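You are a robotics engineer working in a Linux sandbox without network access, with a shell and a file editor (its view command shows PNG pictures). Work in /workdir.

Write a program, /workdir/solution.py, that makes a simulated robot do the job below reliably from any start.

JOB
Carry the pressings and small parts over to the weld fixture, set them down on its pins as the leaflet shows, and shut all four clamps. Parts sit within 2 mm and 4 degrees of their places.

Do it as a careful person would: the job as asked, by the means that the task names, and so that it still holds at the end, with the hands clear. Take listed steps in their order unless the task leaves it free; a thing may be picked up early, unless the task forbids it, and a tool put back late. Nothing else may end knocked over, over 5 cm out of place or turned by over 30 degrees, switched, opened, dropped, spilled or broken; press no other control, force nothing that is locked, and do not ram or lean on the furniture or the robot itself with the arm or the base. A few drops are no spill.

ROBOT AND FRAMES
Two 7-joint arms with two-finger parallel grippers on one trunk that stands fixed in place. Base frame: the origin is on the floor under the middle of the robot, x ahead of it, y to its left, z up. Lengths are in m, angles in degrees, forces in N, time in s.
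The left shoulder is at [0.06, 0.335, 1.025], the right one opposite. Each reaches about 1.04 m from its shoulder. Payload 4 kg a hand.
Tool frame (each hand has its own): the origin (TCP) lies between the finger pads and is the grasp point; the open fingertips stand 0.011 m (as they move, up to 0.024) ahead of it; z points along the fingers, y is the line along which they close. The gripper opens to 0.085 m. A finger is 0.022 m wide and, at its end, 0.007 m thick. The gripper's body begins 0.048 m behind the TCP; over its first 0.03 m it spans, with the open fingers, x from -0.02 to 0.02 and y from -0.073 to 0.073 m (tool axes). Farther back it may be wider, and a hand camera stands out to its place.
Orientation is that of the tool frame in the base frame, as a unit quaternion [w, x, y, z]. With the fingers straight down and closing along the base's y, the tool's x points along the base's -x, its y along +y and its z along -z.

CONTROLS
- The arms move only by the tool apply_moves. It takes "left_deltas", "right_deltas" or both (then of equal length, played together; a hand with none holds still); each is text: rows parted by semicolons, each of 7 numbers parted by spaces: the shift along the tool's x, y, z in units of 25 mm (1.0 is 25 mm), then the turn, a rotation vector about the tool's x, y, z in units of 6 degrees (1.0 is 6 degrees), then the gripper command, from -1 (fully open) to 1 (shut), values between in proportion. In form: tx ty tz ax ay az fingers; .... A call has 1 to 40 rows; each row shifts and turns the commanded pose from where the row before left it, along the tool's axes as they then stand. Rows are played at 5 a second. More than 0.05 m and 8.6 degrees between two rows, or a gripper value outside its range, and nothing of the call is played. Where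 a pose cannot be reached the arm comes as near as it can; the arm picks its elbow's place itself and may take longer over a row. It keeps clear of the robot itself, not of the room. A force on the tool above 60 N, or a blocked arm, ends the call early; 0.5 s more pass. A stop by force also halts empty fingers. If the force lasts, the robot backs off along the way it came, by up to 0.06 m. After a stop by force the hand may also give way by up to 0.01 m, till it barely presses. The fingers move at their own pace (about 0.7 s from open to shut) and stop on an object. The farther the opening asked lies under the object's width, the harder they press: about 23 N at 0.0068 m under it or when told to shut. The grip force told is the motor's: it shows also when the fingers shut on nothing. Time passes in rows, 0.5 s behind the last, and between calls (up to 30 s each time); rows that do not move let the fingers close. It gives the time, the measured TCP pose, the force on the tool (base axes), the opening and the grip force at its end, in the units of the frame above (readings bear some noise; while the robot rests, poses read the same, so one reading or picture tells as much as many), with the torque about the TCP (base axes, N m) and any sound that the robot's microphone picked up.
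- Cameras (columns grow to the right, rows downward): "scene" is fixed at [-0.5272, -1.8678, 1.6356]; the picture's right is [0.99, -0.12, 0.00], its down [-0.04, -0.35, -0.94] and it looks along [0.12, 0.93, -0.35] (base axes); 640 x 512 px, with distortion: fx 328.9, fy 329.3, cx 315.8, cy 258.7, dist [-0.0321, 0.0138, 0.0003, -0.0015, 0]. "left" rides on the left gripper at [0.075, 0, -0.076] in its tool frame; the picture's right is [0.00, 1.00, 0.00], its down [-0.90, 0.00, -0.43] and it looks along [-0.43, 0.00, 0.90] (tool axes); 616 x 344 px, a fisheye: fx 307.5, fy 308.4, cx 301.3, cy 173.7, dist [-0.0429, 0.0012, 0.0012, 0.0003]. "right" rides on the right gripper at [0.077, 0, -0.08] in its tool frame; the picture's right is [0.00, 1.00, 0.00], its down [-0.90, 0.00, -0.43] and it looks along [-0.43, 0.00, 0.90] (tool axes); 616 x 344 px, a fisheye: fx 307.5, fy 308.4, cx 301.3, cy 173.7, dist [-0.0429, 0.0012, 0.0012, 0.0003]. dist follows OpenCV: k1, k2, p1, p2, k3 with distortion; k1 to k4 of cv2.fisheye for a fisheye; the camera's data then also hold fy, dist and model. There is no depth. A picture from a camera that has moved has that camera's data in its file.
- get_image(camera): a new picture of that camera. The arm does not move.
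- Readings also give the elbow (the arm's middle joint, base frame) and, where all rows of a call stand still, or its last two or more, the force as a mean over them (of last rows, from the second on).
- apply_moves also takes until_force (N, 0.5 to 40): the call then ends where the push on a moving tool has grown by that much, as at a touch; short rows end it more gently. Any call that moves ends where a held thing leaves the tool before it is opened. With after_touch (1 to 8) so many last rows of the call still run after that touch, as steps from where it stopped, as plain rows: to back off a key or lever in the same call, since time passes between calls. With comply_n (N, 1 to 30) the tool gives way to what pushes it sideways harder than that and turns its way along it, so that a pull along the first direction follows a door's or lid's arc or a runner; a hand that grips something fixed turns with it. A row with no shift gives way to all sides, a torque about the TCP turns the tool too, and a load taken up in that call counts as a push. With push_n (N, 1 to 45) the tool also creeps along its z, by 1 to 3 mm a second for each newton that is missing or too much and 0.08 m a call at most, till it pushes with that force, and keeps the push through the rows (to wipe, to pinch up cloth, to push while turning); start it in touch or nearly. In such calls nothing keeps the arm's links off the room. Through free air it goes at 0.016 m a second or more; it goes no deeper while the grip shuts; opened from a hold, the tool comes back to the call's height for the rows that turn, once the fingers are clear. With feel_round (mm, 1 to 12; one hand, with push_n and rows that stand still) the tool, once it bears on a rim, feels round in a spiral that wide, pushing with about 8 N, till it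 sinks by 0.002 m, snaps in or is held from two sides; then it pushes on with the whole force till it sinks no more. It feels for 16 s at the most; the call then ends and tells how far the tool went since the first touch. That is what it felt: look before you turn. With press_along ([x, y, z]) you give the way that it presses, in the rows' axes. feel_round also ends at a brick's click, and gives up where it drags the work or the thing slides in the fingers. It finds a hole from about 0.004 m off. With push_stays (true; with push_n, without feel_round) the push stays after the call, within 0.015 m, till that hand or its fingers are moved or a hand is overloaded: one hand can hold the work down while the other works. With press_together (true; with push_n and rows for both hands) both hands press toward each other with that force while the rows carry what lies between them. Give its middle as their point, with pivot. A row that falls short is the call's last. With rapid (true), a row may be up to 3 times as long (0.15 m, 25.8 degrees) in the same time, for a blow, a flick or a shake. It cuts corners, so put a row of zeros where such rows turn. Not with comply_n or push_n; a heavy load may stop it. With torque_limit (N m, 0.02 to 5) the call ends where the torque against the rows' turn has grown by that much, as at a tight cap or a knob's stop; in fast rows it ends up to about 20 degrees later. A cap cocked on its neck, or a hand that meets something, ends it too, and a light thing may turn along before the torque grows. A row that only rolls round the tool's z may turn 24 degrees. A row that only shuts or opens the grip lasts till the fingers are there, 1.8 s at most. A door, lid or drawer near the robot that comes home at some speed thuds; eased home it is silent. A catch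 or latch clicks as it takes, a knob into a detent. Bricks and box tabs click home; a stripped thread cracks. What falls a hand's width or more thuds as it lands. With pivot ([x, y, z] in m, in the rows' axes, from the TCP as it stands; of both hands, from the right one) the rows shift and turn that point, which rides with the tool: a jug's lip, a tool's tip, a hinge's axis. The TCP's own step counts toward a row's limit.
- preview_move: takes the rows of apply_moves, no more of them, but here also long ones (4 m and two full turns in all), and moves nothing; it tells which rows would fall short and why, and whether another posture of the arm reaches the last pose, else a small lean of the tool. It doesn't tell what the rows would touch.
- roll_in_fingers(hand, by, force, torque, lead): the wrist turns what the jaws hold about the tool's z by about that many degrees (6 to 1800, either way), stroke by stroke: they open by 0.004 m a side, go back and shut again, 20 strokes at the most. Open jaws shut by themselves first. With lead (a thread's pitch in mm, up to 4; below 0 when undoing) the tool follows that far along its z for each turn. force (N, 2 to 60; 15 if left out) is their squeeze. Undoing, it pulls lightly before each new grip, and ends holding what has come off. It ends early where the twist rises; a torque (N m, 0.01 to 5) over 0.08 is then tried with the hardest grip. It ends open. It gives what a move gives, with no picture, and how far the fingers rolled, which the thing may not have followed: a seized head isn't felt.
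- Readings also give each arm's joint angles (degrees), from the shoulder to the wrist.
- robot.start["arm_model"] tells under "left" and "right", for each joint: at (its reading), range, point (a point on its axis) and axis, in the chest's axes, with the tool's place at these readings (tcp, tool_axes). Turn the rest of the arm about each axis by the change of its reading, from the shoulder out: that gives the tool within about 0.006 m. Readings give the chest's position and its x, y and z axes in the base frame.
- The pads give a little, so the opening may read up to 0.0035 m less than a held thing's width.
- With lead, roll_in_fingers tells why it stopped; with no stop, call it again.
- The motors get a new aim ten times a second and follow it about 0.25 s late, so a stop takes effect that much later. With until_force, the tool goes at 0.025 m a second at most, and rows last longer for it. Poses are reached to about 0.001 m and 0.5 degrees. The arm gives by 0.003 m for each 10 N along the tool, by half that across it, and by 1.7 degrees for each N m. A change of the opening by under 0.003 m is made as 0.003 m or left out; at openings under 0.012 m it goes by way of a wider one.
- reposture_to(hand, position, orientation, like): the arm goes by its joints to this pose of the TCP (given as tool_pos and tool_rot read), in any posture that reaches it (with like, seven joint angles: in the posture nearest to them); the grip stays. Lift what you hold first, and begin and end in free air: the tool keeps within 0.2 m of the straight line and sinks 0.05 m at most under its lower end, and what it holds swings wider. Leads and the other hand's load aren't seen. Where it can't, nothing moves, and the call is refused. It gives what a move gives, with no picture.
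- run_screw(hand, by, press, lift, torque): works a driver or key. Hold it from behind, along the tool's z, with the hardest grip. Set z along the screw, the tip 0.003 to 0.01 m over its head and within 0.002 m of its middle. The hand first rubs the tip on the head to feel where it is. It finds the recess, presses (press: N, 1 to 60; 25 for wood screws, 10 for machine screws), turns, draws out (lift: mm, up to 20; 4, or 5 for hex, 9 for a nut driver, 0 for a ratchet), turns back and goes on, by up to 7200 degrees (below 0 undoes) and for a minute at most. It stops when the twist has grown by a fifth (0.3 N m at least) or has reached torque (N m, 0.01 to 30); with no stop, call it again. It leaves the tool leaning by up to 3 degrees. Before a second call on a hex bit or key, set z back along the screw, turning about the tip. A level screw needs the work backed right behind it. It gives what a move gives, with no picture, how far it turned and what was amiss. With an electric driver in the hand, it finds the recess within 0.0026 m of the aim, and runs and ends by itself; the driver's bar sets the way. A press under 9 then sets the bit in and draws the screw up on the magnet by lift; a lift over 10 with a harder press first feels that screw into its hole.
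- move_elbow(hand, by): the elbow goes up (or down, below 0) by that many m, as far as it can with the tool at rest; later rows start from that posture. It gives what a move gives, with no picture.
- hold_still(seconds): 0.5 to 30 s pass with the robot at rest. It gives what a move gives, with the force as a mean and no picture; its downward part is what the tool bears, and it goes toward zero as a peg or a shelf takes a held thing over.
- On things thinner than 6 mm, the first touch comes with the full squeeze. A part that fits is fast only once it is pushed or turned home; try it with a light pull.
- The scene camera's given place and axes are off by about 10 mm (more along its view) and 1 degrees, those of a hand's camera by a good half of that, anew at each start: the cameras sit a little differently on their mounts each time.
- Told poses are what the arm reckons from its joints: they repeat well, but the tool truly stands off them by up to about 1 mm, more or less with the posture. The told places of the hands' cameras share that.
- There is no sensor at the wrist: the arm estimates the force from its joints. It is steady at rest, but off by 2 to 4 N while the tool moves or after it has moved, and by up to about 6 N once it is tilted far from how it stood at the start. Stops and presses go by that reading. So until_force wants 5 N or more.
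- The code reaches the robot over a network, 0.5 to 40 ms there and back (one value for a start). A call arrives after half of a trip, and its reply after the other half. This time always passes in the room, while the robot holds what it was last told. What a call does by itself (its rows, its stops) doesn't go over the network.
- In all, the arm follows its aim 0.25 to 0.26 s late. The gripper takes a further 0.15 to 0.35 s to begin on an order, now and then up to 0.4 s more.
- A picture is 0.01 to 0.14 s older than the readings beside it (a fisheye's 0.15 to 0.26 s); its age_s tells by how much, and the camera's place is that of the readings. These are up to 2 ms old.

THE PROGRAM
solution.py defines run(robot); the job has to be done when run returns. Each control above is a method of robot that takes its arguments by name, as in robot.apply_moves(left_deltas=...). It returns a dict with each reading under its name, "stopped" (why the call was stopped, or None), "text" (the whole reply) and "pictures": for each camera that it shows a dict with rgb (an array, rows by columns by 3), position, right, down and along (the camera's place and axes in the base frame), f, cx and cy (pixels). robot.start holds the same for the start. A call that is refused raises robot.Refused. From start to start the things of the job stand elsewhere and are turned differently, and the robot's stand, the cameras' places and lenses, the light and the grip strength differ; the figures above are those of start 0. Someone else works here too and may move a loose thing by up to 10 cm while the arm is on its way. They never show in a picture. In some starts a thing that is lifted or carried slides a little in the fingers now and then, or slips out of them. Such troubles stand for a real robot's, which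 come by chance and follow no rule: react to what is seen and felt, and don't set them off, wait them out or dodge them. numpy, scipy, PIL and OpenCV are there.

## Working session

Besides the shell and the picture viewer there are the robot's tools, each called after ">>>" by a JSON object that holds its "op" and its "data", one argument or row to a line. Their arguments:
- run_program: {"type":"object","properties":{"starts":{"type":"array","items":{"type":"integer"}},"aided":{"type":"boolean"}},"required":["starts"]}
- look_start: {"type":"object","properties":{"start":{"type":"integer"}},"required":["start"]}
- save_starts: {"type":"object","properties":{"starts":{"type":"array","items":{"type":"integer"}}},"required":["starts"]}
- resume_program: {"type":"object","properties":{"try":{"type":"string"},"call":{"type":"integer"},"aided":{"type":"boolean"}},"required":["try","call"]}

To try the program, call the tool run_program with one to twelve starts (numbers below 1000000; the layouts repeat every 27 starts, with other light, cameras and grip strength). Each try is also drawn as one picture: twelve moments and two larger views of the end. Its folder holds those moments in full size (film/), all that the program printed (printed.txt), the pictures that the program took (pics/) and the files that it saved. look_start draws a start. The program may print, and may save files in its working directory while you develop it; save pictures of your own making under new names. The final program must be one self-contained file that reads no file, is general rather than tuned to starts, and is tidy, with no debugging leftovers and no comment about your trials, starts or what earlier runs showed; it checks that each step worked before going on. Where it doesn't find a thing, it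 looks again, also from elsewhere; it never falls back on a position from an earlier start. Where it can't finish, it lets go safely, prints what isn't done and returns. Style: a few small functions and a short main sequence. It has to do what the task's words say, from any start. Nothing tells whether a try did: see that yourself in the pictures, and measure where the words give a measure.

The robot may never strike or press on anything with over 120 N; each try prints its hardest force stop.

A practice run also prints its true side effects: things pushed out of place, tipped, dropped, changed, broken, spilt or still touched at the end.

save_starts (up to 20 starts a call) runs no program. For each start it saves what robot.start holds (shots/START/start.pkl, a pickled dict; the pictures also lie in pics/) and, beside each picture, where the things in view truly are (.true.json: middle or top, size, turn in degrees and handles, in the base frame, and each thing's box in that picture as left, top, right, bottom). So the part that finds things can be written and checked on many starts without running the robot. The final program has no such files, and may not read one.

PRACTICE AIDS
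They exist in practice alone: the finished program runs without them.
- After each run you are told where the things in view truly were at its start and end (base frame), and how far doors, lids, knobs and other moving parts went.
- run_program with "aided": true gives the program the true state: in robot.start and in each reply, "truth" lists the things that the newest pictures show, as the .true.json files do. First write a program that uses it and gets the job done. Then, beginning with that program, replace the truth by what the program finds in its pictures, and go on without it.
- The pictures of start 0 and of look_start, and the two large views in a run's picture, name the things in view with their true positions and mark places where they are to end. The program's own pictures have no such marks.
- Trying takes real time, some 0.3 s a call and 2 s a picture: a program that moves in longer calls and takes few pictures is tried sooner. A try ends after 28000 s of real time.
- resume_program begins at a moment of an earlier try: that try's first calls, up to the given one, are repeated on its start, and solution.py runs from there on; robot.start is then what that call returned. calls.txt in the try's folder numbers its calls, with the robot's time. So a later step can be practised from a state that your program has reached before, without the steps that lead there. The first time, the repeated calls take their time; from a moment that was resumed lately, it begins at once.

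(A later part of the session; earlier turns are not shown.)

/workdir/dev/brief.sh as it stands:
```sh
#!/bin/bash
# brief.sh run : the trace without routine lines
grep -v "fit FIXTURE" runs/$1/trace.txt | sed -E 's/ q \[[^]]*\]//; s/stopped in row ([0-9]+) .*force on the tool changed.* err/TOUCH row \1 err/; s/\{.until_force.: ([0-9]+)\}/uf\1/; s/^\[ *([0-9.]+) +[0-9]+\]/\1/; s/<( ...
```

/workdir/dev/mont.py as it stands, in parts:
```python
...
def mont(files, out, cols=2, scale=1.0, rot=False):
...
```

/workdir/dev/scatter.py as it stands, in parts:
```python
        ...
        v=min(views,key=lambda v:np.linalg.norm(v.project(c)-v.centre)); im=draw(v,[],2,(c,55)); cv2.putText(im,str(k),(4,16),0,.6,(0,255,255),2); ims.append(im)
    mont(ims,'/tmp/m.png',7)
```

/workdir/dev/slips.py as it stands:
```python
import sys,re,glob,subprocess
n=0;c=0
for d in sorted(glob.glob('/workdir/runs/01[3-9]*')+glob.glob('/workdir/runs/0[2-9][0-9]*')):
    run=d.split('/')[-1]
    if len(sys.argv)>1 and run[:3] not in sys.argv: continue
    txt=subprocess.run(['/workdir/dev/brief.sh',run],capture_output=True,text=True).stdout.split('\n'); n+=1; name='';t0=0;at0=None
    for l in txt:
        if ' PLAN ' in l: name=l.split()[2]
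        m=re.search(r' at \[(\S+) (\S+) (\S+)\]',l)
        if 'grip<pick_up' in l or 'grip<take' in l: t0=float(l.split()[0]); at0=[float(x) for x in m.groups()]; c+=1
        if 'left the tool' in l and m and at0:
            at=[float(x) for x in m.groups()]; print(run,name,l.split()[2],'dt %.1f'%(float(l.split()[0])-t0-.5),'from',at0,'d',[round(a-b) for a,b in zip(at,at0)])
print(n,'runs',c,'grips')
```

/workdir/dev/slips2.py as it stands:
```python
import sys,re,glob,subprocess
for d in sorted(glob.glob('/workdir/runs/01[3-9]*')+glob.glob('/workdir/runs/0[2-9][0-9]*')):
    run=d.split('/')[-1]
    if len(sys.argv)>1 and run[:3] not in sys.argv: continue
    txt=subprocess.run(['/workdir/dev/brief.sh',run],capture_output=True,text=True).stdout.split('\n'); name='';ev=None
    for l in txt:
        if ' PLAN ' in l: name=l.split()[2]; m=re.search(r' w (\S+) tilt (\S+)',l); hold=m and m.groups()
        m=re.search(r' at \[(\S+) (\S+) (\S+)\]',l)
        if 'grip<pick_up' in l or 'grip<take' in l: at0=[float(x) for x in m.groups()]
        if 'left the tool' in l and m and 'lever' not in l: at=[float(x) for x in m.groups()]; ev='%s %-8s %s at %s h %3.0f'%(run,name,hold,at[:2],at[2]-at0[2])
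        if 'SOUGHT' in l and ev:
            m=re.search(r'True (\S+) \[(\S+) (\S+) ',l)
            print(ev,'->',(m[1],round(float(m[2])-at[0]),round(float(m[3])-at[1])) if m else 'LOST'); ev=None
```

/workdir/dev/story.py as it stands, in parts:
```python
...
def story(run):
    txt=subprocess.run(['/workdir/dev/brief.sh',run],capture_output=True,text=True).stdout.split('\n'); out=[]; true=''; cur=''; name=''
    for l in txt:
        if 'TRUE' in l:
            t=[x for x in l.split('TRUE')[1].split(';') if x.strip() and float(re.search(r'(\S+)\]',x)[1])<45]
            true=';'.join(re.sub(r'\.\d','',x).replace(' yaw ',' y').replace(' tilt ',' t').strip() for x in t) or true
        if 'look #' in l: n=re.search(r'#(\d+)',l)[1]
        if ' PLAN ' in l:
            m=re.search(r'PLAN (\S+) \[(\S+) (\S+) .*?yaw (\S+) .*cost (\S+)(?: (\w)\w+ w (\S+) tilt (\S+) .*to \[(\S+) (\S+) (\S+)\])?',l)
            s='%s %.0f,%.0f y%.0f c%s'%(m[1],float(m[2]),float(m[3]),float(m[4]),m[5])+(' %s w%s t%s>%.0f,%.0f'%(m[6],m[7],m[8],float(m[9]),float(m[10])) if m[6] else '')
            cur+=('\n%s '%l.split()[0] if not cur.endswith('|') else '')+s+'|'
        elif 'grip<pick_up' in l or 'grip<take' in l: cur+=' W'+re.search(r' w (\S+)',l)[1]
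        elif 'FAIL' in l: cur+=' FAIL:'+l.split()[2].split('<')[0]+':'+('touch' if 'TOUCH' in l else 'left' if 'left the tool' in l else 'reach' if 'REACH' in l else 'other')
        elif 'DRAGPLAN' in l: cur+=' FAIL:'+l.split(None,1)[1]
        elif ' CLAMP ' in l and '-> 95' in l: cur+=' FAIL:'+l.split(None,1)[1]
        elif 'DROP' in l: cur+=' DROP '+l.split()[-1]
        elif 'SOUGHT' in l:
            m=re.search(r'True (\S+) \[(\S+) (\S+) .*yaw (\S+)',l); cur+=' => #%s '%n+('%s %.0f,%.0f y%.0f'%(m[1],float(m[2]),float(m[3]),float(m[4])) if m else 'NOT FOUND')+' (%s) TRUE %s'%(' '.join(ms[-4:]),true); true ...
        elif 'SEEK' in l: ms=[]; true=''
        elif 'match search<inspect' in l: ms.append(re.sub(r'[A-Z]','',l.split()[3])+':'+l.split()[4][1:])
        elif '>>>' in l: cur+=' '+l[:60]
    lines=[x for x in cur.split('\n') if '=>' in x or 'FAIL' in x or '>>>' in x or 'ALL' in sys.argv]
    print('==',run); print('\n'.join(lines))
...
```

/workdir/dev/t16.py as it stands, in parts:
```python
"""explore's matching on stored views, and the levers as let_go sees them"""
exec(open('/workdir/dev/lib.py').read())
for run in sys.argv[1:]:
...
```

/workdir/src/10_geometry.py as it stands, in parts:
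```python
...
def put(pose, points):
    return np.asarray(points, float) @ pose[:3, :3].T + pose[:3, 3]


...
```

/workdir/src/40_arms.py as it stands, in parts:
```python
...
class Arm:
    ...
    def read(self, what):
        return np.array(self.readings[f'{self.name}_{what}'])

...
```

>>> {"op": "run_program", "data": {
  "starts": [135,136,138,139,140,151,152,153,154,156,159,160]
}}

```text
start 135: the program ran to its end; ended at 813 s after 402 calls; force stops 0; side effects: none; picture: runs/020_start135/film.png
truly, at the start (base frame, m): black floor pressing middle [0.715, 0.32, 0.777], turned 0.0 degrees; silver reinforcement channel middle [0.553, -0.522, 0.748], turned 80.0 degrees; black cross member middle [0.715, -0.455, 0.779], turned 0.0 degrees; gold crush tube middle [0.547, 0.059, 0.753], turned -42.0 degrees; silver seat bracket middle [0.547, -0.16, 0.751], turned -160.0 degrees; coppered weld nut middle [0.761, 0.228, 0.747], turned -34.0 degrees; gold crush tube middle [0.574, 0.224, 0.753], turned -117.0 degrees; silver seat bracket middle [0.812, -0.346, 0.751], turned -11.0 degrees; coppered weld nut middle [0.526, -0.298, 0.747], turned 109.0 degrees; right front clamp lever middle [0.6, -0.178, 0.805], turned to 95.0 degrees (shut 0.0, open 95.0); right end clamp lever middle [0.715, -0.273, 0.835], turned to 95.0 degrees (shut 0.0, open 95.0); left front clamp lever middle [0.6, 0.038, 0.805], turned to 95.0 degrees (shut 0.0, open 95.0); left end clamp lever middle [0.715, 0.133, 0.835], turned to 95.0 degrees (shut 0.0, open 95.0)
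truly, at the end (base frame, m): black floor pressing middle [0.721, -0.07, 0.795], turned -90.0 degrees; silver reinforcement channel middle [0.715, -0.07, 0.792], turned -90.0 degrees; black cross member middle [0.715, -0.071, 0.799], turned 90.0 degrees; silver seat bracket middle [0.714, 0.0, 0.806], turned -90.0 degrees; coppered weld nut middle [0.715, 0.0, 0.823], turned -90.0 degrees; silver seat bracket middle [0.714, -0.14, 0.806], turned 90.0 degrees; coppered weld nut middle [0.715, -0.14, 0.823], turned 150.0 degrees
truly, parts that move: right front clamp lever turns from 0 (shut) to 95 (open) degrees: 95 at the start, -0 to 95 on the way, -0 at the end; right end clamp lever turns from 0 (shut) to 95 (open) degrees: 95 at the start, -0 to 95 on the way, -0 at the end; left front clamp lever turns from 0 (shut) to 95 (open) degrees: 95 at the start, -0 to 95 on the way, 0 at the end; left end clamp lever turns from 0 (shut) to 95 (open) degrees: 95 at the start, -0 to 95 on the way, -0 at the end

start 136: the program ran to its end; ended at 920 s after 504 calls; force stops 0; side effects: none; picture: runs/020_start136/film.png
truly, at the start (base frame, m): black floor pressing middle [0.715, 0.42, 0.777], turned 0.0 degrees; silver reinforcement channel middle [0.749, -0.452, 0.748], turned 152.0 degrees; black cross member middle [0.715, -0.355, 0.779], turned 0.0 degrees; gold crush tube middle [0.529, 0.137, 0.753], turned 88.0 degrees; silver seat bracket middle [0.675, 0.524, 0.751], turned 67.0 degrees; coppered weld nut middle [0.57, -0.06, 0.747], turned 140.0 degrees; gold crush tube middle [0.739, 0.26, 0.753], turned 89.0 degrees; silver seat bracket middle [0.813, -0.227, 0.751], turned 76.0 degrees; coppered weld nut middle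 [0.697, -0.299, 0.747], turned -21.0 degrees; left front clamp lever middle [0.6, 0.138, 0.805], turned to 95.0 degrees (shut 0.0, open 95.0); left end clamp lever middle [0.715, 0.233, 0.835], turned to 95.0 degrees (shut 0.0, open 95.0); right front clamp lever middle [0.6, -0.078, 0.805], turned to 95.0 degrees (shut 0.0, open 95.0)
truly, at the end (base frame, m): black floor pressing middle [0.721, 0.03, 0.795], turned -90.0 degrees; silver reinforcement channel middle [0.715, 0.03, 0.792], turned -90.0 degrees; black cross member middle [0.715, 0.03, 0.799], turned 90.0 degrees; silver seat bracket middle [0.716, 0.1, 0.806], turned -90.0 degrees; coppered weld nut middle [0.715, 0.1, 0.823], turned -150.0 degrees; silver seat bracket middle [0.715, -0.04, 0.806], turned 90.0 degrees; coppered weld nut middle [0.715, -0.04, 0.823], turned 30.0 degrees
truly, parts that move: left front clamp lever turns from 0 (shut) to 95 (open) degrees: 95 at the start, -0 to 95 on the way, 0 at the end; left end clamp lever turns from 0 (shut) to 95 (open) degrees: 95 at the start, -0 to 95 on the way, -0 at the end; right front clamp lever turns from 0 (shut) to 95 (open) degrees: 95 at the start, -0 to 95 on the way, -0 at the end; right end clamp lever turns from 0 (shut) to 95 (open) degrees: 95 at the start, -0 to 95 on the way, -0 at the end

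start 138: the program ran to its end; ended at 545 s after 310 calls; force stops 0; side effects: none; picture: runs/020_start138/film.png
truly, at the start (base frame, m): black floor pressing middle [0.767, -0.244, 0.777], turned -45.0 degrees; silver reinforcement channel middle [0.052, -0.727, 0.748], turned -133.0 degrees; black cross member middle [0.219, -0.792, 0.779], turned -45.0 degrees; gold crush tube middle [0.579, -0.22, 0.753], turned 89.0 degrees; silver seat bracket middle [0.693, -0.355, 0.751], turned 66.0 degrees; coppered weld nut middle [0.595, -0.138, 0.747], turned 151.0 degrees; gold crush tube middle [0.406, -0.344, 0.753], turned -34.0 degrees; silver seat bracket middle [0.213, -0.636, 0.751], turned 124.0 degrees; coppered weld nut middle [0.449, -0.331, 0.747], turned -126.0 degrees; right end clamp lever middle [0.348, -0.663, 0.835], turned to 95.0 degrees (shut 0.0, open 95.0); right front clamp lever middle [0.334, -0.515, 0.805], turned to 95.0 degrees (shut 0.0, open 95.0); left end clamp lever middle [0.635, -0.376, 0.835], turned to 95.0 degrees (shut 0.0, open 95.0); left front clamp lever middle [0.487, -0.362, 0.805], turned to 95.0 degrees (shut 0.0, open 95.0); leaflet middle [0.743, -0.701, 0.873], turned -134.0 degrees
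truly, at the end (base frame, m): black floor pressing middle [0.495, -0.524, 0.795], turned -135.0 degrees; silver reinforcement channel middle [0.492, -0.52, 0.792], turned 45.0 degrees; black cross member middle [0.492, -0.519, 0.799], turned 45.0 degrees; gold crush tube middle [0.541, -0.47, 0.799], turned 30.0 degrees; silver seat bracket middle [0.541, -0.47, 0.806], turned 45.0 degrees; coppered weld nut middle [0.541, -0.47, 0.823], turned 105.0 degrees; gold crush tube middle [0.442, -0.569, 0.799], turned -81.0 degrees; silver seat bracket middle [0.442, -0.57, 0.806], turned -135.0 degrees; coppered weld nut middle [0.442, -0.569, 0.823], turned -135.0 degrees; right end clamp lever middle [0.38, -0.632, 0.862], turned to 0.1 degrees (shut 0.0, open 95.0); right front clamp lever middle [0.365, -0.546, 0.835], turned to -0.0 degrees (shut 0.0, open 95.0); left front clamp lever middle [0.518, -0.393, 0.835], turned to -0.0 degrees (shut 0.0, open 95.0); left end clamp lever middle [0.603, -0.408, 0.862], turned to 0.1 degrees (shut 0.0, open 95.0)
truly, parts that move: right end clamp lever turns from 0 (shut) to 95 (open) degrees: 95 at the start, -0 to 95 on the way, 0.1 at the end; right front clamp lever turns from 0 (shut) to 95 (open) degrees: 95 at the start, -0 to 95 on the way, -0 at the end; left end clamp lever turns from 0 (shut) to 95 (open) degrees: 95 at the start, -0 to 95 on the way, 0.1 at the end; left front clamp lever turns from 0 (shut) to 95 (open) degrees: 95 at the start, -0 to 95 on the way, -0 at the end

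start 139: the program ran to its end; ended at 563 s after 319 calls; force stops 0; side effects: none; picture: runs/020_start139/film.png
truly, at the start (base frame, m): black floor pressing middle [0.715, 0.37, 0.777], turned 0.0 degrees; silver reinforcement channel middle [0.526, -0.388, 0.748], turned -92.0 degrees; black cross member middle [0.715, -0.405, 0.779], turned 0.0 degrees; gold crush tube middle [0.547, -0.025, 0.753], turned -32.0 degrees; silver seat bracket middle [0.693, 0.256, 0.751], turned -130.0 degrees; coppered weld nut middle [0.531, 0.14, 0.747], turned -57.0 degrees; gold crush tube middle [0.796, 0.228, 0.753], turned -129.0 degrees; silver seat bracket middle [0.874, -0.279, 0.751], turned -126.0 degrees; coppered weld nut middle [0.554, -0.217, 0.747], turned 135.0 degrees; right front clamp lever middle [0.6, -0.128, 0.805], turned to 95.0 degrees (shut 0.0, open 95.0); right end clamp lever middle [0.715, -0.223, 0.835], turned to 95.0 degrees (shut 0.0, open 95.0); left front clamp lever middle [0.6, 0.088, 0.805], turned to 95.0 degrees (shut 0.0, open 95.0); left end clamp lever middle [0.715, 0.183, 0.835], turned to 95.0 degrees (shut 0.0, open 95.0)
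truly, at the end (base frame, m): black floor pressing middle [0.721, -0.02, 0.795], turned -90.0 degrees; silver reinforcement channel middle [0.715, -0.02, 0.792], turned -90.0 degrees; black cross member middle [0.715, -0.021, 0.799], turned 90.0 degrees; silver seat bracket middle [0.715, 0.05, 0.806], turned -90.0 degrees; coppered weld nut middle [0.715, 0.05, 0.823], turned -29.0 degrees; silver seat bracket middle [0.715, -0.09, 0.806], turned -90.0 degrees; coppered weld nut middle [0.715, -0.09, 0.823], turned 150.0 degrees
truly, parts that move: right front clamp lever turns from 0 (shut) to 95 (open) degrees: 95 at the start, -0 to 95 on the way, 0 at the end; right end clamp lever turns from 0 (shut) to 95 (open) degrees: 95 at the start, -0 to 95 on the way, -0 at the end; left front clamp lever turns from 0 (shut) to 95 (open) degrees: 95 at the start, -0 to 95 on the way, 0 at the end; left end clamp lever turns from 0 (shut) to 95 (open) degrees: 95 at the start, -0 to 95 on the way, 0 at the end

start 140: the program ran to its end; ended at 579 s after 320 calls; force stops 0; side effects: none; picture: runs/020_start140/film.png
truly, at the start (base frame, m): black floor pressing middle [0.715, 0.37, 0.777], turned 0.0 degrees; silver reinforcement channel middle [0.55, -0.367, 0.748], turned -91.0 degrees; black cross member middle [0.715, -0.405, 0.779], turned 0.0 degrees; gold crush tube middle [0.578, -0.115, 0.753], turned 15.0 degrees; silver seat bracket middle [0.566, 0.225, 0.751], turned 164.0 degrees; coppered weld nut middle [0.539, 0.023, 0.747], turned 142.0 degrees; gold crush tube middle [0.513, 0.297, 0.753], turned 21.0 degrees; silver seat bracket middle [0.741, -0.304, 0.751], turned -150.0 degrees; coppered weld nut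 middle [0.63, -0.254, 0.747], turned 149.0 degrees; right front clamp lever middle [0.6, -0.128, 0.805], turned to 95.0 degrees (shut 0.0, open 95.0); left front clamp lever middle [0.6, 0.088, 0.805], turned to 95.0 degrees (shut 0.0, open 95.0); right end clamp lever middle [0.715, -0.223, 0.835], turned to 95.0 degrees (shut 0.0, open 95.0); left end clamp lever middle [0.715, 0.183, 0.835], turned to 95.0 degrees (shut 0.0, open 95.0)
truly, at the end (base frame, m): black floor pressing middle [0.721, -0.02, 0.795], turned -90.0 degrees; silver reinforcement channel middle [0.715, -0.02, 0.792], turned -90.0 degrees; black cross member middle [0.715, -0.02, 0.799], turned 90.0 degrees; silver seat bracket middle [0.715, 0.049, 0.806], turned 90.0 degrees; coppered weld nut middle [0.715, 0.05, 0.823], turned 149.0 degrees; silver seat bracket middle [0.715, -0.09, 0.806], turned -91.0 degrees; coppered weld nut middle [0.715, -0.09, 0.823], turned 149.0 degrees
truly, parts that move: right front clamp lever turns from 0 (shut) to 95 (open) degrees: 95 at the start, -0 to 95 on the way, -0 at the end; left front clamp lever turns from 0 (shut) to 95 (open) degrees: 95 at the start, -0 to 95 on the way, 0 at the end; right end clamp lever turns from 0 (shut) to 95 (open) degrees: 95 at the start, -0 to 95 on the way, 0 at the end; left end clamp lever turns from 0 (shut) to 95 (open) degrees: 95 at the start, -0 to 95 on the way, -0 at the end

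start 151: the program ran to its end; ended at 538 s after 317 calls; force stops 0; side effects: none; picture: runs/020_start151/film.png
truly, at the start (base frame, m): black floor pressing middle [0.803, -0.209, 0.777], turned -45.0 degrees; silver reinforcement channel middle [0.15, -0.619, 0.748], turned -141.0 degrees; black cross member middle [0.266, -0.759, 0.779], turned -61.0 degrees; gold crush tube middle [0.652, -0.213, 0.753], turned -95.0 degrees; silver seat bracket middle [0.74, -0.329, 0.751], turned 76.0 degrees; coppered weld nut middle [0.357, -0.461, 0.747], turned -29.0 degrees; gold crush tube middle [0.551, -0.246, 0.753], turned 161.0 degrees; silver seat bracket middle [0.289, -0.649, 0.751], turned 172.0 degrees; coppered weld nut middle [0.41, -0.333, 0.747], turned 108.0 degrees; right end clamp lever middle [0.383, -0.628, 0.835], turned to 95.0 degrees (shut 0.0, open 95.0); right front clamp lever middle [0.369, -0.48, 0.805], turned to 95.0 degrees (shut 0.0, open 95.0); leaflet middle [0.733, -0.651, 0.873], turned -119.0 degrees; left front clamp lever middle [0.522, -0.327, 0.805], turned to 95.0 degrees (shut 0.0, open 95.0); left end clamp lever middle [0.67, -0.341, 0.835], turned to 95.0 degrees (shut 0.0, open 95.0)
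truly, at the end (base frame, m): black floor pressing middle [0.531, -0.489, 0.795], turned -135.0 degrees; silver reinforcement channel middle [0.527, -0.484, 0.792], turned 45.0 degrees; black cross member middle [0.527, -0.484, 0.799], turned 45.0 degrees; gold crush tube middle [0.576, -0.435, 0.799], turned -122.0 degrees; silver seat bracket middle [0.576, -0.434, 0.806], turned 45.0 degrees; coppered weld nut middle [0.478, -0.534, 0.823], turned -134.0 degrees; gold crush tube middle [0.477, -0.534, 0.799], turned 99.0 degrees; silver seat bracket middle [0.477, -0.534, 0.806], turned -135.0 degrees; coppered weld nut middle [0.576, -0.435, 0.823], turned 44.0 degrees; right end clamp lever middle [0.415, -0.596, 0.862], turned to 0.0 degrees (shut 0.0, open 95.0); right front clamp lever middle [0.4, -0.511, 0.835], turned to -0.0 degrees (shut 0.0, open 95.0); left front clamp lever middle [0.553, -0.358, 0.835], turned to -0.0 degrees (shut 0.0, open 95.0); left end clamp lever middle [0.639, -0.372, 0.862], turned to 0.0 degrees (shut 0.0, open 95.0)
truly, parts that move: right end clamp lever turns from 0 (shut) to 95 (open) degrees: 95 at the start, -0 to 95 on the way, 0 at the end; right front clamp lever turns from 0 (shut) to 95 (open) degrees: 95 at the start, -0 to 95 on the way, -0 at the end; left front clamp lever turns from 0 (shut) to 95 (open) degrees: 95 at the start, -0 to 95 on the way, -0 at the end; left end clamp lever turns from 0 (shut) to 95 (open) degrees: 95 at the start, -0 to 95 on the way, 0 at the end

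start 152: the program ran to its end; ended at 462 s after 286 calls; force stops 0; side effects: none; picture: runs/020_start152/film.png
truly, at the start (base frame, m): black floor pressing middle [0.315, 0.697, 0.777], turned 45.0 degrees; silver reinforcement channel middle [0.681, 0.084, 0.748], turned -53.0 degrees; black cross member middle [0.863, 0.148, 0.779], turned 45.0 degrees; gold crush tube middle [0.253, 0.523, 0.753], turned -40.0 degrees; silver seat bracket middle [0.42, 0.638, 0.751], turned 154.0 degrees; coppered weld nut middle [0.464, 0.323, 0.747], turned 88.0 degrees; gold crush tube middle [0.207, 0.711, 0.753], turned 35.0 degrees; silver seat bracket middle [0.738, 0.209, 0.751], turned -155.0 degrees; coppered weld nut middle [0.766, -0.036, 0.747], turned -21.0 degrees; left end clamp lever middle [0.447, 0.564, 0.835], turned to 95.0 degrees (shut 0.0, open 95.0); left front clamp lever middle [0.433, 0.416, 0.805], turned to 95.0 degrees (shut 0.0, open 95.0); leaflet middle [0.792, 0.65, 0.873], turned -47.0 degrees; right front clamp lever middle [0.586, 0.263, 0.805], turned to 95.0 degrees (shut 0.0, open 95.0); right end clamp lever middle [0.734, 0.277, 0.835], turned to 95.0 degrees (shut 0.0, open 95.0)
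truly, at the end (base frame, m): black floor pressing middle [0.594, 0.425, 0.795], turned -45.0 degrees; black cross member middle [0.591, 0.421, 0.799], turned -45.0 degrees; silver seat bracket middle [0.641, 0.371, 0.806], turned 135.0 degrees; left end clamp lever middle [0.479, 0.533, 0.862], turned to -0.0 degrees (shut 0.0, open 95.0); left front clamp lever middle [0.464, 0.447, 0.835], turned to -0.0 degrees (shut 0.0, open 95.0)
truly, parts that move: left end clamp lever turns from 0 (shut) to 95 (open) degrees: 95 at the start, -0 to 95 on the way, -0 at the end; left front clamp lever turns from 0 (shut) to 95 (open) degrees: 95 at the start, -0 to 95 on the way, -0 at the end; right front clamp lever turns from 0 (shut) to 95 (open) degrees: 95 at the start, -0 to 95 on the way, -0 at the end; right end clamp lever turns from 0 (shut) to 95 (open) degrees: 95 at the start, 0.1 to 95 on the way, 0.1 at the end

start 153: the program ran to its end; ended at 638 s after 353 calls; force stops 0; side effects: none; picture: runs/020_start153/film.png
truly, at the start (base frame, m): black floor pressing middle [0.715, 0.27, 0.777], turned 0.0 degrees; silver reinforcement channel middle [0.535, -0.353, 0.748], turned -82.0 degrees; black cross member middle [0.715, -0.505, 0.779], turned 0.0 degrees; gold crush tube middle [0.686, 0.132, 0.753], turned 27.0 degrees; silver seat bracket middle [0.769, 0.144, 0.751], turned 167.0 degrees; coppered weld nut middle [0.55, -0.059, 0.747], turned 133.0 degrees; gold crush tube middle [0.564, -0.202, 0.753], turned 26.0 degrees; silver seat bracket middle [0.739, -0.38, 0.751], turned -174.0 degrees; coppered weld nut middle [0.645, -0.373, 0.747], turned -107.0 degrees; right front clamp lever middle [0.6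, -0.228, 0.805], turned to 95.0 degrees (shut 0.0, open 95.0); left front clamp lever middle [0.6, -0.012, 0.805], turned to 95.0 degrees (shut 0.0, open 95.0); right end clamp lever middle [0.715, -0.323, 0.835], turned to 95.0 degrees (shut 0.0, open 95.0); left end clamp lever middle [0.715, 0.083, 0.835], turned to 95.0 degrees (shut 0.0, open 95.0)
truly, at the end (base frame, m): black floor pressing middle [0.721, -0.12, 0.795], turned -90.0 degrees; silver reinforcement channel middle [0.715, -0.12, 0.792], turned -90.0 degrees; black cross member middle [0.715, -0.12, 0.799], turned 90.0 degrees; silver seat bracket middle [0.715, -0.05, 0.806], turned -90.0 degrees; coppered weld nut middle [0.715, -0.05, 0.823], turned 150.0 degrees; silver seat bracket middle [0.715, -0.19, 0.806], turned 90.0 degrees; coppered weld nut middle [0.715, -0.19, 0.823], turned -89.0 degrees
truly, parts that move: right front clamp lever turns from 0 (shut) to 95 (open) degrees: 95 at the start, -0 to 95 on the way, -0 at the end; left front clamp lever turns from 0 (shut) to 95 (open) degrees: 95 at the start, -0 to 95 on the way, -0 at the end; right end clamp lever turns from 0 (shut) to 95 (open) degrees: 95 at the start, -0 to 95 on the way, -0 at the end; left end clamp lever turns from 0 (shut) to 95 (open) degrees: 95 at the start, -0 to 95 on the way, -0 at the end

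start 154: the program ran to its end; ended at 1849 s after 819 calls; force stops 0; side effects: none; picture: runs/020_start154/film.png
truly, at the start (base frame, m): black floor pressing middle [0.715, 0.37, 0.777], turned 0.0 degrees; silver reinforcement channel middle [0.529, -0.374, 0.748], turned -94.0 degrees; black cross member middle [0.715, -0.405, 0.779], turned 0.0 degrees; gold crush tube middle [0.511, 0.366, 0.753], turned 159.0 degrees; silver seat bracket middle [0.807, 0.257, 0.751], turned -149.0 degrees; coppered weld nut middle [0.564, 0.191, 0.747], turned 44.0 degrees; gold crush tube middle [0.635, 0.258, 0.753], turned -21.0 degrees; silver seat bracket middle [0.531, -0.128, 0.751], turned -6.0 degrees; coppered weld nut middle [0.87, -0.306, 0.747], turned -42.0 degrees; right front clamp lever middle [0.6, -0.128, 0.805], turned to 95.0 degrees (shut 0.0, open 95.0); right end clamp lever middle [0.715, -0.223, 0.835], turned to 95.0 degrees (shut 0.0, open 95.0); left front clamp lever middle [0.6, 0.088, 0.805], turned to 95.0 degrees (shut 0.0, open 95.0); left end clamp lever middle [0.715, 0.183, 0.835], turned to 95.0 degrees (shut 0.0, open 95.0)
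truly, at the end (base frame, m): black floor pressing middle [0.721, -0.02, 0.795], turned -90.0 degrees; silver reinforcement channel middle [0.715, -0.02, 0.792], turned -90.0 degrees; black cross member middle [0.715, -0.021, 0.799], turned 90.0 degrees; silver seat bracket middle [0.716, -0.09, 0.806], turned -90.0 degrees; coppered weld nut middle [0.715, 0.05, 0.823], turned 30.0 degrees; silver seat bracket middle [0.716, 0.05, 0.806], turned 90.0 degrees; coppered weld nut middle [0.721, -0.263, 0.751], turned 83.0 degrees
truly, parts that move: right front clamp lever turns from 0 (shut) to 95 (open) degrees: 95 at the start, 95 to 95 on the way, 95 at the end; right end clamp lever turns from 0 (shut) to 95 (open) degrees: 95 at the start, 95 to 95 on the way, 95 at the end; left front clamp lever turns from 0 (shut) to 95 (open) degrees: 95 at the start, 95 to 95 on the way, 95 at the end; left end clamp lever turns from 0 (shut) to 95 (open) degrees: 95 at the start, 95 to 95 on the way, 95 at the end
Stopped (a weld nut was not found). Not done: weld nut, left front clamp, right front clamp, left end clamp, right end clamp.

start 156: the program ran to its end; ended at 552 s after 313 calls; force stops 0; side effects: none; picture: runs/020_start156/film.png
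truly, at the start (base frame, m): black floor pressing middle [0.715, 0.47, 0.777], turned 0.0 degrees; silver reinforcement channel middle [0.771, -0.182, 0.748], turned -167.0 degrees; black cross member middle [0.715, -0.305, 0.779], turned 0.0 degrees; gold crush tube middle [0.791, 0.298, 0.753], turned -156.0 degrees; silver seat bracket middle [0.512, 0.15, 0.751], turned 79.0 degrees; coppered weld nut middle [0.547, 0.0, 0.747], turned -135.0 degrees; gold crush tube middle [0.539, 0.075, 0.753], turned -108.0 degrees; silver seat bracket middle [0.534, -0.334, 0.751], turned 159.0 degrees; coppered weld nut middle [0.591, 0.138, 0.747], turned 47.0 degrees; left front clamp lever middle [0.6, 0.188, 0.805], turned to 95.0 degrees (shut 0.0, open 95.0); right front clamp lever middle [0.6, -0.028, 0.805], turned to 95.0 degrees (shut 0.0, open 95.0); right end clamp lever middle [0.715, -0.123, 0.835], turned to 95.0 degrees (shut 0.0, open 95.0); left end clamp lever middle [0.715, 0.283, 0.835], turned to 95.0 degrees (shut 0.0, open 95.0)
truly, at the end (base frame, m): black floor pressing middle [0.721, 0.079, 0.795], turned -90.0 degrees; silver reinforcement channel middle [0.715, 0.08, 0.792], turned -90.0 degrees; black cross member middle [0.715, 0.08, 0.799], turned 90.0 degrees; silver seat bracket middle [0.715, 0.149, 0.806], turned 91.0 degrees; coppered weld nut middle [0.715, 0.009, 0.823], turned -150.0 degrees; silver seat bracket middle [0.715, 0.01, 0.806], turned 91.0 degrees; coppered weld nut middle [0.715, 0.15, 0.823], turned 35.0 degrees
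truly, parts that move: left front clamp lever turns from 0 (shut) to 95 (open) degrees: 95 at the start, -0 to 95 on the way, -0 at the end; right front clamp lever turns from 0 (shut) to 95 (open) degrees: 95 at the start, -0 to 95 on the way, -0 at the end; right end clamp lever turns from 0 (shut) to 95 (open) degrees: 95 at the start, -0 to 95 on the way, -0 at the end; left end clamp lever turns from 0 (shut) to 95 (open) degrees: 95 at the start, -0 to 95 on the way, 0 at the end

start 159: the program ran to its end; ended at 535 s after 311 calls; force stops 0; side effects: none; picture: runs/020_start159/film.png
truly, at the start (base frame, m): black floor pressing middle [0.715, 0.32, 0.777], turned 0.0 degrees; silver reinforcement channel middle [0.521, -0.343, 0.748], turned -83.0 degrees; black cross member middle [0.715, -0.455, 0.779], turned 0.0 degrees; gold crush tube middle [0.505, 0.089, 0.753], turned 156.0 degrees; silver seat bracket middle [0.582, 0.187, 0.751], turned -179.0 degrees; coppered weld nut middle [0.546, -0.031, 0.747], turned 10.0 degrees; gold crush tube middle [0.717, 0.195, 0.753], turned -158.0 degrees; silver seat bracket middle [0.773, -0.314, 0.751], turned -36.0 degrees; coppered weld nut middle [0.53, -0.094, 0.747], turned -89.0 degrees; left front clamp lever middle [0.6, 0.038, 0.805], turned to 95.0 degrees (shut 0.0, open 95.0); left end clamp lever middle [0.715, 0.133, 0.835], turned to 95.0 degrees (shut 0.0, open 95.0); right front clamp lever middle [0.6, -0.178, 0.805], turned to 95.0 degrees (shut 0.0, open 95.0); right end clamp lever middle [0.715, -0.273, 0.835], turned to 95.0 degrees (shut 0.0, open 95.0)
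truly, at the end (base frame, m): black floor pressing middle [0.721, -0.07, 0.795], turned -90.0 degrees; silver reinforcement channel middle [0.715, -0.07, 0.792], turned -90.0 degrees; black cross member middle [0.715, -0.07, 0.799], turned 90.0 degrees; silver seat bracket middle [0.714, 0.0, 0.806], turned -89.0 degrees; coppered weld nut middle [0.715, 0.0, 0.823], turned 30.0 degrees; silver seat bracket middle [0.715, -0.14, 0.806], turned 90.0 degrees; coppered weld nut middle [0.715, -0.141, 0.823], turned -89.0 degrees
truly, parts that move: left front clamp lever turns from 0 (shut) to 95 (open) degrees: 95 at the start, -0 to 95 on the way, 0 at the end; left end clamp lever turns from 0 (shut) to 95 (open) degrees: 95 at the start, -0 to 95 on the way, 0 at the end; right front clamp lever turns from 0 (shut) to 95 (open) degrees: 95 at the start, -0 to 95 on the way, 0 at the end; right end clamp lever turns from 0 (shut) to 95 (open) degrees: 95 at the start, -0 to 95 on the way, 0 at the end

start 160: the program ran to its end; ended at 2007 s after 862 calls; force stops 0; side effects: none; picture: runs/020_start160/film.png
truly, at the start (base frame, m): black floor pressing middle [0.715, 0.37, 0.777], turned 0.0 degrees; silver reinforcement channel middle [0.526, -0.317, 0.748], turned -100.0 degrees; black cross member middle [0.715, -0.405, 0.779], turned 0.0 degrees; gold crush tube middle [0.847, 0.474, 0.753], turned 72.0 degrees; silver seat bracket middle [0.63, 0.231, 0.751], turned -115.0 degrees; coppered weld nut middle [0.573, 0.149, 0.747], turned -22.0 degrees; gold crush tube middle [0.568, 0.042, 0.753], turned -1.0 degrees; silver seat bracket middle [0.658, -0.281, 0.751], turned -103.0 degrees; coppered weld nut middle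 [0.521, -0.093, 0.747], turned 17.0 degrees; right front clamp lever middle [0.6, -0.128, 0.805], turned to 95.0 degrees (shut 0.0, open 95.0); right end clamp lever middle [0.715, -0.223, 0.835], turned to 95.0 degrees (shut 0.0, open 95.0); left front clamp lever middle [0.6, 0.088, 0.805], turned to 95.0 degrees (shut 0.0, open 95.0); left end clamp lever middle [0.715, 0.183, 0.835], turned to 95.0 degrees (shut 0.0, open 95.0)
truly, at the end (base frame, m): black floor pressing middle [0.721, -0.02, 0.795], turned -90.0 degrees; silver reinforcement channel middle [0.715, -0.02, 0.792], turned -90.0 degrees; black cross member middle [0.715, -0.02, 0.799], turned 90.0 degrees; silver seat bracket middle [0.715, 0.05, 0.806], turned -90.0 degrees; coppered weld nut middle [0.512, 0.262, 0.751], turned 59.0 degrees; silver seat bracket middle [0.714, -0.09, 0.806], turned 90.0 degrees; coppered weld nut middle [0.521, -0.093, 0.747], turned 17.0 degrees
truly, parts that move: right front clamp lever turns from 0 (shut) to 95 (open) degrees: 95 at the start, 95 to 95 on the way, 95 at the end; right end clamp lever turns from 0 (shut) to 95 (open) degrees: 95 at the start, 95 to 95 on the way, 95 at the end; left front clamp lever turns from 0 (shut) to 95 (open) degrees: 95 at the start, 95 to 95 on the way, 95 at the end; left end clamp lever turns from 0 (shut) to 95 (open) degrees: 95 at the start, 95 to 95 on the way, 95 at the end
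Stopped (a weld nut was not found). Not done: weld nut, weld nut, left front clamp, right front clamp, left end clamp, right end clamp.
```

```bash
cd /workdir; sed -i "s/'grip<take' in l/'grip<take' in l/" dev/story.py; python3 dev/story.py $(ls runs | grep ^020) | cut -c1-300; python3 dev/slips2.py 020; python3 dev/slips.py 020
```

```text
== 020_start135
85.3 FLOOR -3,383 y90 c10.9 l w2 t44>0,0| W2.1 FAIL:sweep:left => #23 FLOOR -0,-0 y0 (:.79) TRUE 
328.6 BRACKET -168,-91 y110 c7.9 r w48 t36>0,70| W49.3 FAIL:pick_up:left => #52 BRACKET -212,-107 y102 (:.71 1:.39 2:.44) TRUE 
398.3 BRACKET -212,-107 y102 c6.3 r w48 t20>0,70| => #59 BRACKET -179,-156 y99 (:.70 1:.40) TRUE 
555.9 NUT 44,298 y4 c2.3 l w19 t20>0,70| W19.2 FAIL:sweep:left => #76 NUT -21,229 y17 (:.65 1:.64) TRUE 
== 020_start136
176.9 TUBE 21,230 y-2 c11.2 l w17.3 t64>0,70| W18.0 FAIL:sweep:left => #42 TUBE1 55,239 y91 (1:.51) TRUE 
278.6 TUBE1 55,239 y91 cinf|TUBE1 55,239 y91 c8.7 l w17.3 t10>-160,290| W18.0 => #58 TUBE1 -164,294 y136 (1:.49) TRUE 
382.6 TUBE1 -164,294 y136 c4.7 l w17.3 t45>-81,260| W18.0 => #65 TUBE -90,258 y1 (:.78) TRUE 
475.4 TUBE -186,106 y3 c1.5 l w17.3 t20>-0,-70| W17.6 FAIL:sweep:left => #77 TUBE -185,104 y-2 (:.76) TRUE 
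== 020_start138
120.3 CHANNEL -164,-456 y2 c4.2 r w31 t20>0,0| W30.7 FAIL:lower:touch
253.3 BRACKET 26,258 y21 c16.7 r w40 t0>0,70| => #46 BRACKET 33,325 y-155 (:.77 1:.43 2:.47 3:.38) TRUE 
== 020_start139

== 020_start140

== 020_start151
121.9 CHANNEL -171,-360 y174 c11.8 r w31 t10>0,0| W30.7 FAIL:lower:touch
164.1 TUBE -104,280 y-1 c1.6 r w17.3 t20>-0,70| => #31 TUBE -61,244 y45 (:.78) TRUE 
380.6 NUT -137,-103 y44 c11.1 r w19 t64>0,-70| W18.7 FAIL:sweep:reach FAIL:detour:reach
== 020_start152

== 020_start153
288.7 BRACKET 53,264 y-103 cinf|BRACKET 53,264 y-103 c10.6 l w48 t10>0,520| W49.6 => #51 BRACKET -0,521 y0 (:.76 1:.45 2:.47 3:.36) TRUE 
== 020_start154
135.8 CHANNEL -187,-354 y176 c5.7 l w31 t44>0,-0| => #28 CHANNEL -202,-280 y176 (:.77 1:.61 2:.53) TRUE 
237.6 TUBE -204,386 y-1 c2.1 r w17.3 t28>-0,70| W17.7 FAIL:sweep:left => #41 TUBE -88,206 y0 (:.91) TRUE 
409.9 BRACKET 92,278 y121 c8.2 l w48 t10>-0,70| W49.7 FAIL:pick_up:left => #63 BRACKET1 133,303 y134 (:.60 1:.69 2:.48) TRUE 
490.8 BRACKET1 133,303 y134 c9.0 l w50 t38>-0,289| W51.2 FAIL:sweep:left => #70 BRACKET1 -3,299 y161 (:.55 1:.69 2:.45 3:.38) TRUE 
558.7 BRACKET1 -3,299 y161 c5.8 l w50 t30>11,300| W51.2 => #89 BRACKET2 -3,301 y90 (2:.54) TRUE 
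719.2 BRACKET2 -3,301 y90 cinf|BRACKET2 -3,301 y90 c4.2 l w49 t36>-160,-290| W51.2 => #108 BRACKET2 -161,-290 y45 (2:.55) TRUE 
1021.5 BRACKET2 -161,-290 y45 c1.3 r w48 t45>-70,-260| W50.4 => #120 BRACKET -86,-259 y89 (:.78 1:.48 2:.48 3:.40) TRUE 
1162.2 NUT 153,-286 y44 c1.3 r w19 t28>0,-70| W19.2 FAIL:sweep:left => #147 NUT1 3,-244 y-1 (:.40 1:.46) TRUE 
1265.0 NUT1 3,-244 y-1 c5.9 r w25.5 t37>7,-300| => #181 NUT 3,-246 y-1 (:.40 1:.40) TRUE 
1538.8 NUT 3,-246 y-1 c7.7 r w19 t36>0,-70| W26.8 => #212 NOT FOUND () TRUE  >>> Stopped (a weld nut was not found). Not done: weld nut, 
== 020_start156

== 020_start159

== 020_start160
281.2 BRACKET -87,251 y155 c5.1 r w48 t28>-0,70| W49.1 FAIL:sweep:left => #50 BRACKET1 -56,288 y169 (:.59 1:.69 2:.47 3:.37) TRUE 
360.9 BRACKET1 -56,288 y169 c1.6 l w50 t45>-79,260| W51.6 => #66 BRACKET2 -93,260 y90 (2:.52) TRUE 
491.4 BRACKET2 -93,260 y90 cinf|BRACKET2 -93,260 y90 c1.7 l w49 t20>-160,-230| W51.6 => #73 BRACKET2 -157,-231 y45 (2:.56) TRUE 
622.2 BRACKET2 -157,-231 y45 c1.5 r w48 t45>-146,-216| W50.5 => #80 BRACKET -160,-230 y134 (:.82 1:.49 2:.48 3:.39) TRUE 
737.9 BRACKET -58,-262 y167 c6.5 r w48 t10>0,-70| W49.7 FAIL:sweep:left => #104 BRACKET -46,-208 y0 (:.48 1:.45) TRUE 
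909.4 BRACKET -46,-208 y0 c18.2 r w40 t28>0,-70|BRACKET -46,-208 y0 c16.7 r w40 t28>-160,-290| W0.0 => #111 BRACKET1 -44,-218 y-179 (:.55 1:.68 2:.54) TRUE 
993.8 BRACKET1 -44,-218 y-179 c9.4 r w50 t60>-171,-290| W51.6 => #136 BRACKET2 -162,-289 y-90 (2:.53 3:.37) TRUE 
1251.7 BRACKET2 -162,-289 y-90 c4.3 l w48 t45>-146,-304| W50.5 => #143 BRACKET -156,-295 y45 (:.83 1:.53 2:.51 3:.38) TRUE 
1413.2 NUT -143,169 y12 c1.7 l w19 t20>-0,70| W19.2 FAIL:pick_up:left => #155 NUT -143,167 y46 (:.74 1:.69 2:.39) TRUE 
1471.8 NUT -143,167 y46 c4.6 l w19 t28>-0,70| W19.2 FAIL:pick_up:left => #171 NUT1 -205,291 y0 (:.44 1:.46 2:.45) TRUE 
1561.7 NUT1 -205,291 y0 c5.6 l w25.5 t37>-153,290| W12.7 => #187 NUT -207,288 y18 (:.45 2:.43) TRUE 
1682.9 NUT -207,288 y18 c0.7 r w19 t20>-0,70| W13.2 => #221 NOT FOUND () TRUE  >>> Stopped (a weld nut was not found). Not done: weld nut, 
020_start135 FLOOR    ('2', '44') at [56.0, 9.0] h 155 -> ('FLOOR', -56, -9)
020_start135 BRACKET  ('48', '36') at [-215.0, -109.0] h  25 -> ('BRACKET', 2, 2)
020_start135 NUT      ('19', '20') at [22.0, 200.0] h 171 -> ('NUT', -43, 29)
020_start136 TUBE     ('17.3', '64') at [-37.0, 216.0] h 169 -> ('TUBE1', 92, 23)
020_start136 TUBE     ('17.3', '20') at [-176.0, 91.0] h  83 -> ('TUBE', -9, 13)
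020_start154 TUBE     ('17.3', '28') at [-79.0, 182.0] h  80 -> ('TUBE', -9, 24)
020_start154 BRACKET  ('48', '10') at [88.0, 275.0] h  45 -> ('BRACKET1', 45, 28)
020_start154 BRACKET1 ('50', '38') at [-15.0, 312.0] h  42 -> ('BRACKET1', 12, -13)
020_start154 NUT      ('19', '28') at [96.0, -211.0] h  75 -> ('NUT1', -93, -33)
020_start160 BRACKET  ('48', '28') at [-69.0, 207.0] h 138 -> ('BRACKET1', 13, 80)
020_start160 BRACKET  ('48', '10') at [-53.0, -249.0] h 147 -> ('BRACKET', 8, 40)
020_start160 NUT      ('19', '20') at [-145.0, 170.0] h  23 -> ('NUT', 2, -3)
020_start160 NUT      ('19', '28') at [-148.0, 170.0] h  45 -> ('NUT1', -57, 121)
020_start135 FLOOR sweep dt 7.0 from [-13.0, 445.0, 53.0] d [69, -436, 155]
020_start135 BRACKET pick_up dt 2.5 from [-173.0, -93.0, 31.0] d [-42, -16, 25]
020_start135 NUT sweep dt 3.8 from [40.0, 296.0, 30.0] d [-18, -96, 171]
020_start136 TUBE sweep dt 5.3 from [10.0, 230.0, 34.0] d [-47, -14, 169]
020_start136 TUBE sweep dt 2.7 from [-191.0, 106.0, 40.0] d [15, -15, 83]
020_start154 TUBE sweep dt 4.7 from [-207.0, 382.0, 41.0] d [128, -200, 80]
020_start154 BRACKET pick_up dt 2.1 from [88.0, 275.0, 29.0] d [0, 0, 45]
020_start154 BRACKET1 sweep dt 6.5 from [125.0, 293.0, 29.0] d [-140, 19, 42]
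020_start154 NUT sweep dt 4.1 from [150.0, -287.0, 31.0] d [-54, 76, 75]
020_start160 BRACKET sweep dt 3.4 from [-88.0, 247.0, 32.0] d [19, -40, 138]
020_start160 BRACKET sweep dt 3.2 from [-59.0, -268.0, 30.0] d [6, 19, 147]
020_start160 NUT pick_up dt 0.8 from [-145.0, 170.0, 30.0] d [0, 0, 23]
020_start160 NUT pick_up dt 1.8 from [-147.0, 170.0, 30.0] d [-1, 0, 45]
12 runs 132 grips
```

```bash
cd /workdir; dev/brief.sh 020_start154 | awk '$1>1170 && $1<1270' | grep -E "look|match|SOUGHT" | grep -v "move" | cut -c1-120 | tail -22; dev/brief.sh 020_start160 | awk '$1>1480 && $1<1570' | grep -E "look|match|SOUGHT" | grep -v move | cut -c1-120 | tail -14; cat > /tmp/s.py <<'E'
exec(open('/workdir/dev/lib.py').read())
ims=[]
for run,ns,P in (('020_start154',(145,146,147,148,149,150),(5,-243,10)),('020_start160',(169,170,171,172,173,174),(-203,282,10))):
    V=load_views(run); b=bench_at(V[ns[0]]); P=put(b.fixture,P)
    for n in ns:
        im=draw(V[n],[],5,crop=(P,32)); cv2.putText(im,'%d %s'%(n,V[n].tag),(4,14),0,.45,(0,0,255)); ims.append(im)
mont(ims,'/tmp/m.png',4)
E
python3 /tmp/s.py
```

```text
1183.8 look #134 right look_at<seek 
1188.9 look #135 right look_at<seek 
1188.9 match search<seek NUT 0.39 [8.2 -245.4 -0.7] yaw -8.2 tilt 0.0
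1188.9 match search<seek NUT2 0.44 [6.3 -244.7 -0.7] yaw 85.7 tilt 0.0
1202.1 look #136 right look_at<inspect 
1205.4 look #137 right look_at<inspect 
1208.6 look #138 right look_at<inspect 
1208.6 match search<inspect NUT 0.40 [3.6 -244.4 -0.7] yaw -2.5 tilt 0.0
1208.6 match search<inspect NUT1 0.46 [3.2 -244.4 -0.7] yaw -0.6 tilt 0.0
1227.6 look #139 left look_at<seek 
1230.7 look #140 left look_at<seek 
1234.0 look #141 left look_at<seek 
1237.0 look #142 left look_at<seek 
1251.4 look #143 right look_at<seek 
1255.5 look #144 right look_at<seek 
1258.6 look #145 right look_at<seek 
1261.9 look #146 right look_at<seek 
1265.0 look #147 right look_at<seek 
1265.0 match search<seek NUT 0.38 [7.9 -245.6 -0.7] yaw -9.6 tilt 0.0
1265.0 match search<seek NUT1 0.38 [2.6 -245.3 -0.7] yaw 0.8 tilt 0.0
1265.0 match search<seek NUT2 0.41 [5.8 -244.9 -0.7] yaw 85.4 tilt 0.0
1265.0 SOUGHT weld nut True NUT1 [3.2 -244.4 -0.7] yaw -0.6 tilt 0.0
1519.1 match search<inspect NUT1 0.46 [-204.6 291. -0.7] yaw 0.3 tilt 0.0
1519.1 match search<inspect NUT2 0.45 [-202.6 287.5 -0.7] yaw 29.7 tilt 0.0
1523.9 look #163 left look_at<seek 
1527.0 look #164 left look_at<seek 
1530.2 look #165 left look_at<seek 
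1533.5 look #166 left look_at<seek 
1548.8 look #167 right look_at<seek 
1552.1 look #168 right look_at<seek 
1555.3 look #169 right look_at<seek 
1558.6 look #170 right look_at<seek 
1561.7 look #171 right look_at<seek 
1561.7 match search<seek NUT 0.36 [-201.8 286.4 -0.7] yaw 0.2 tilt 0.0
1561.7 match search<seek NUT2 0.47 [-202.6 287.6 -0.7] yaw 27.9 tilt 0.0
1561.7 SOUGHT weld nut True NUT1 [-204.6 291. -0.7] yaw 0.3 tilt 0.0
```

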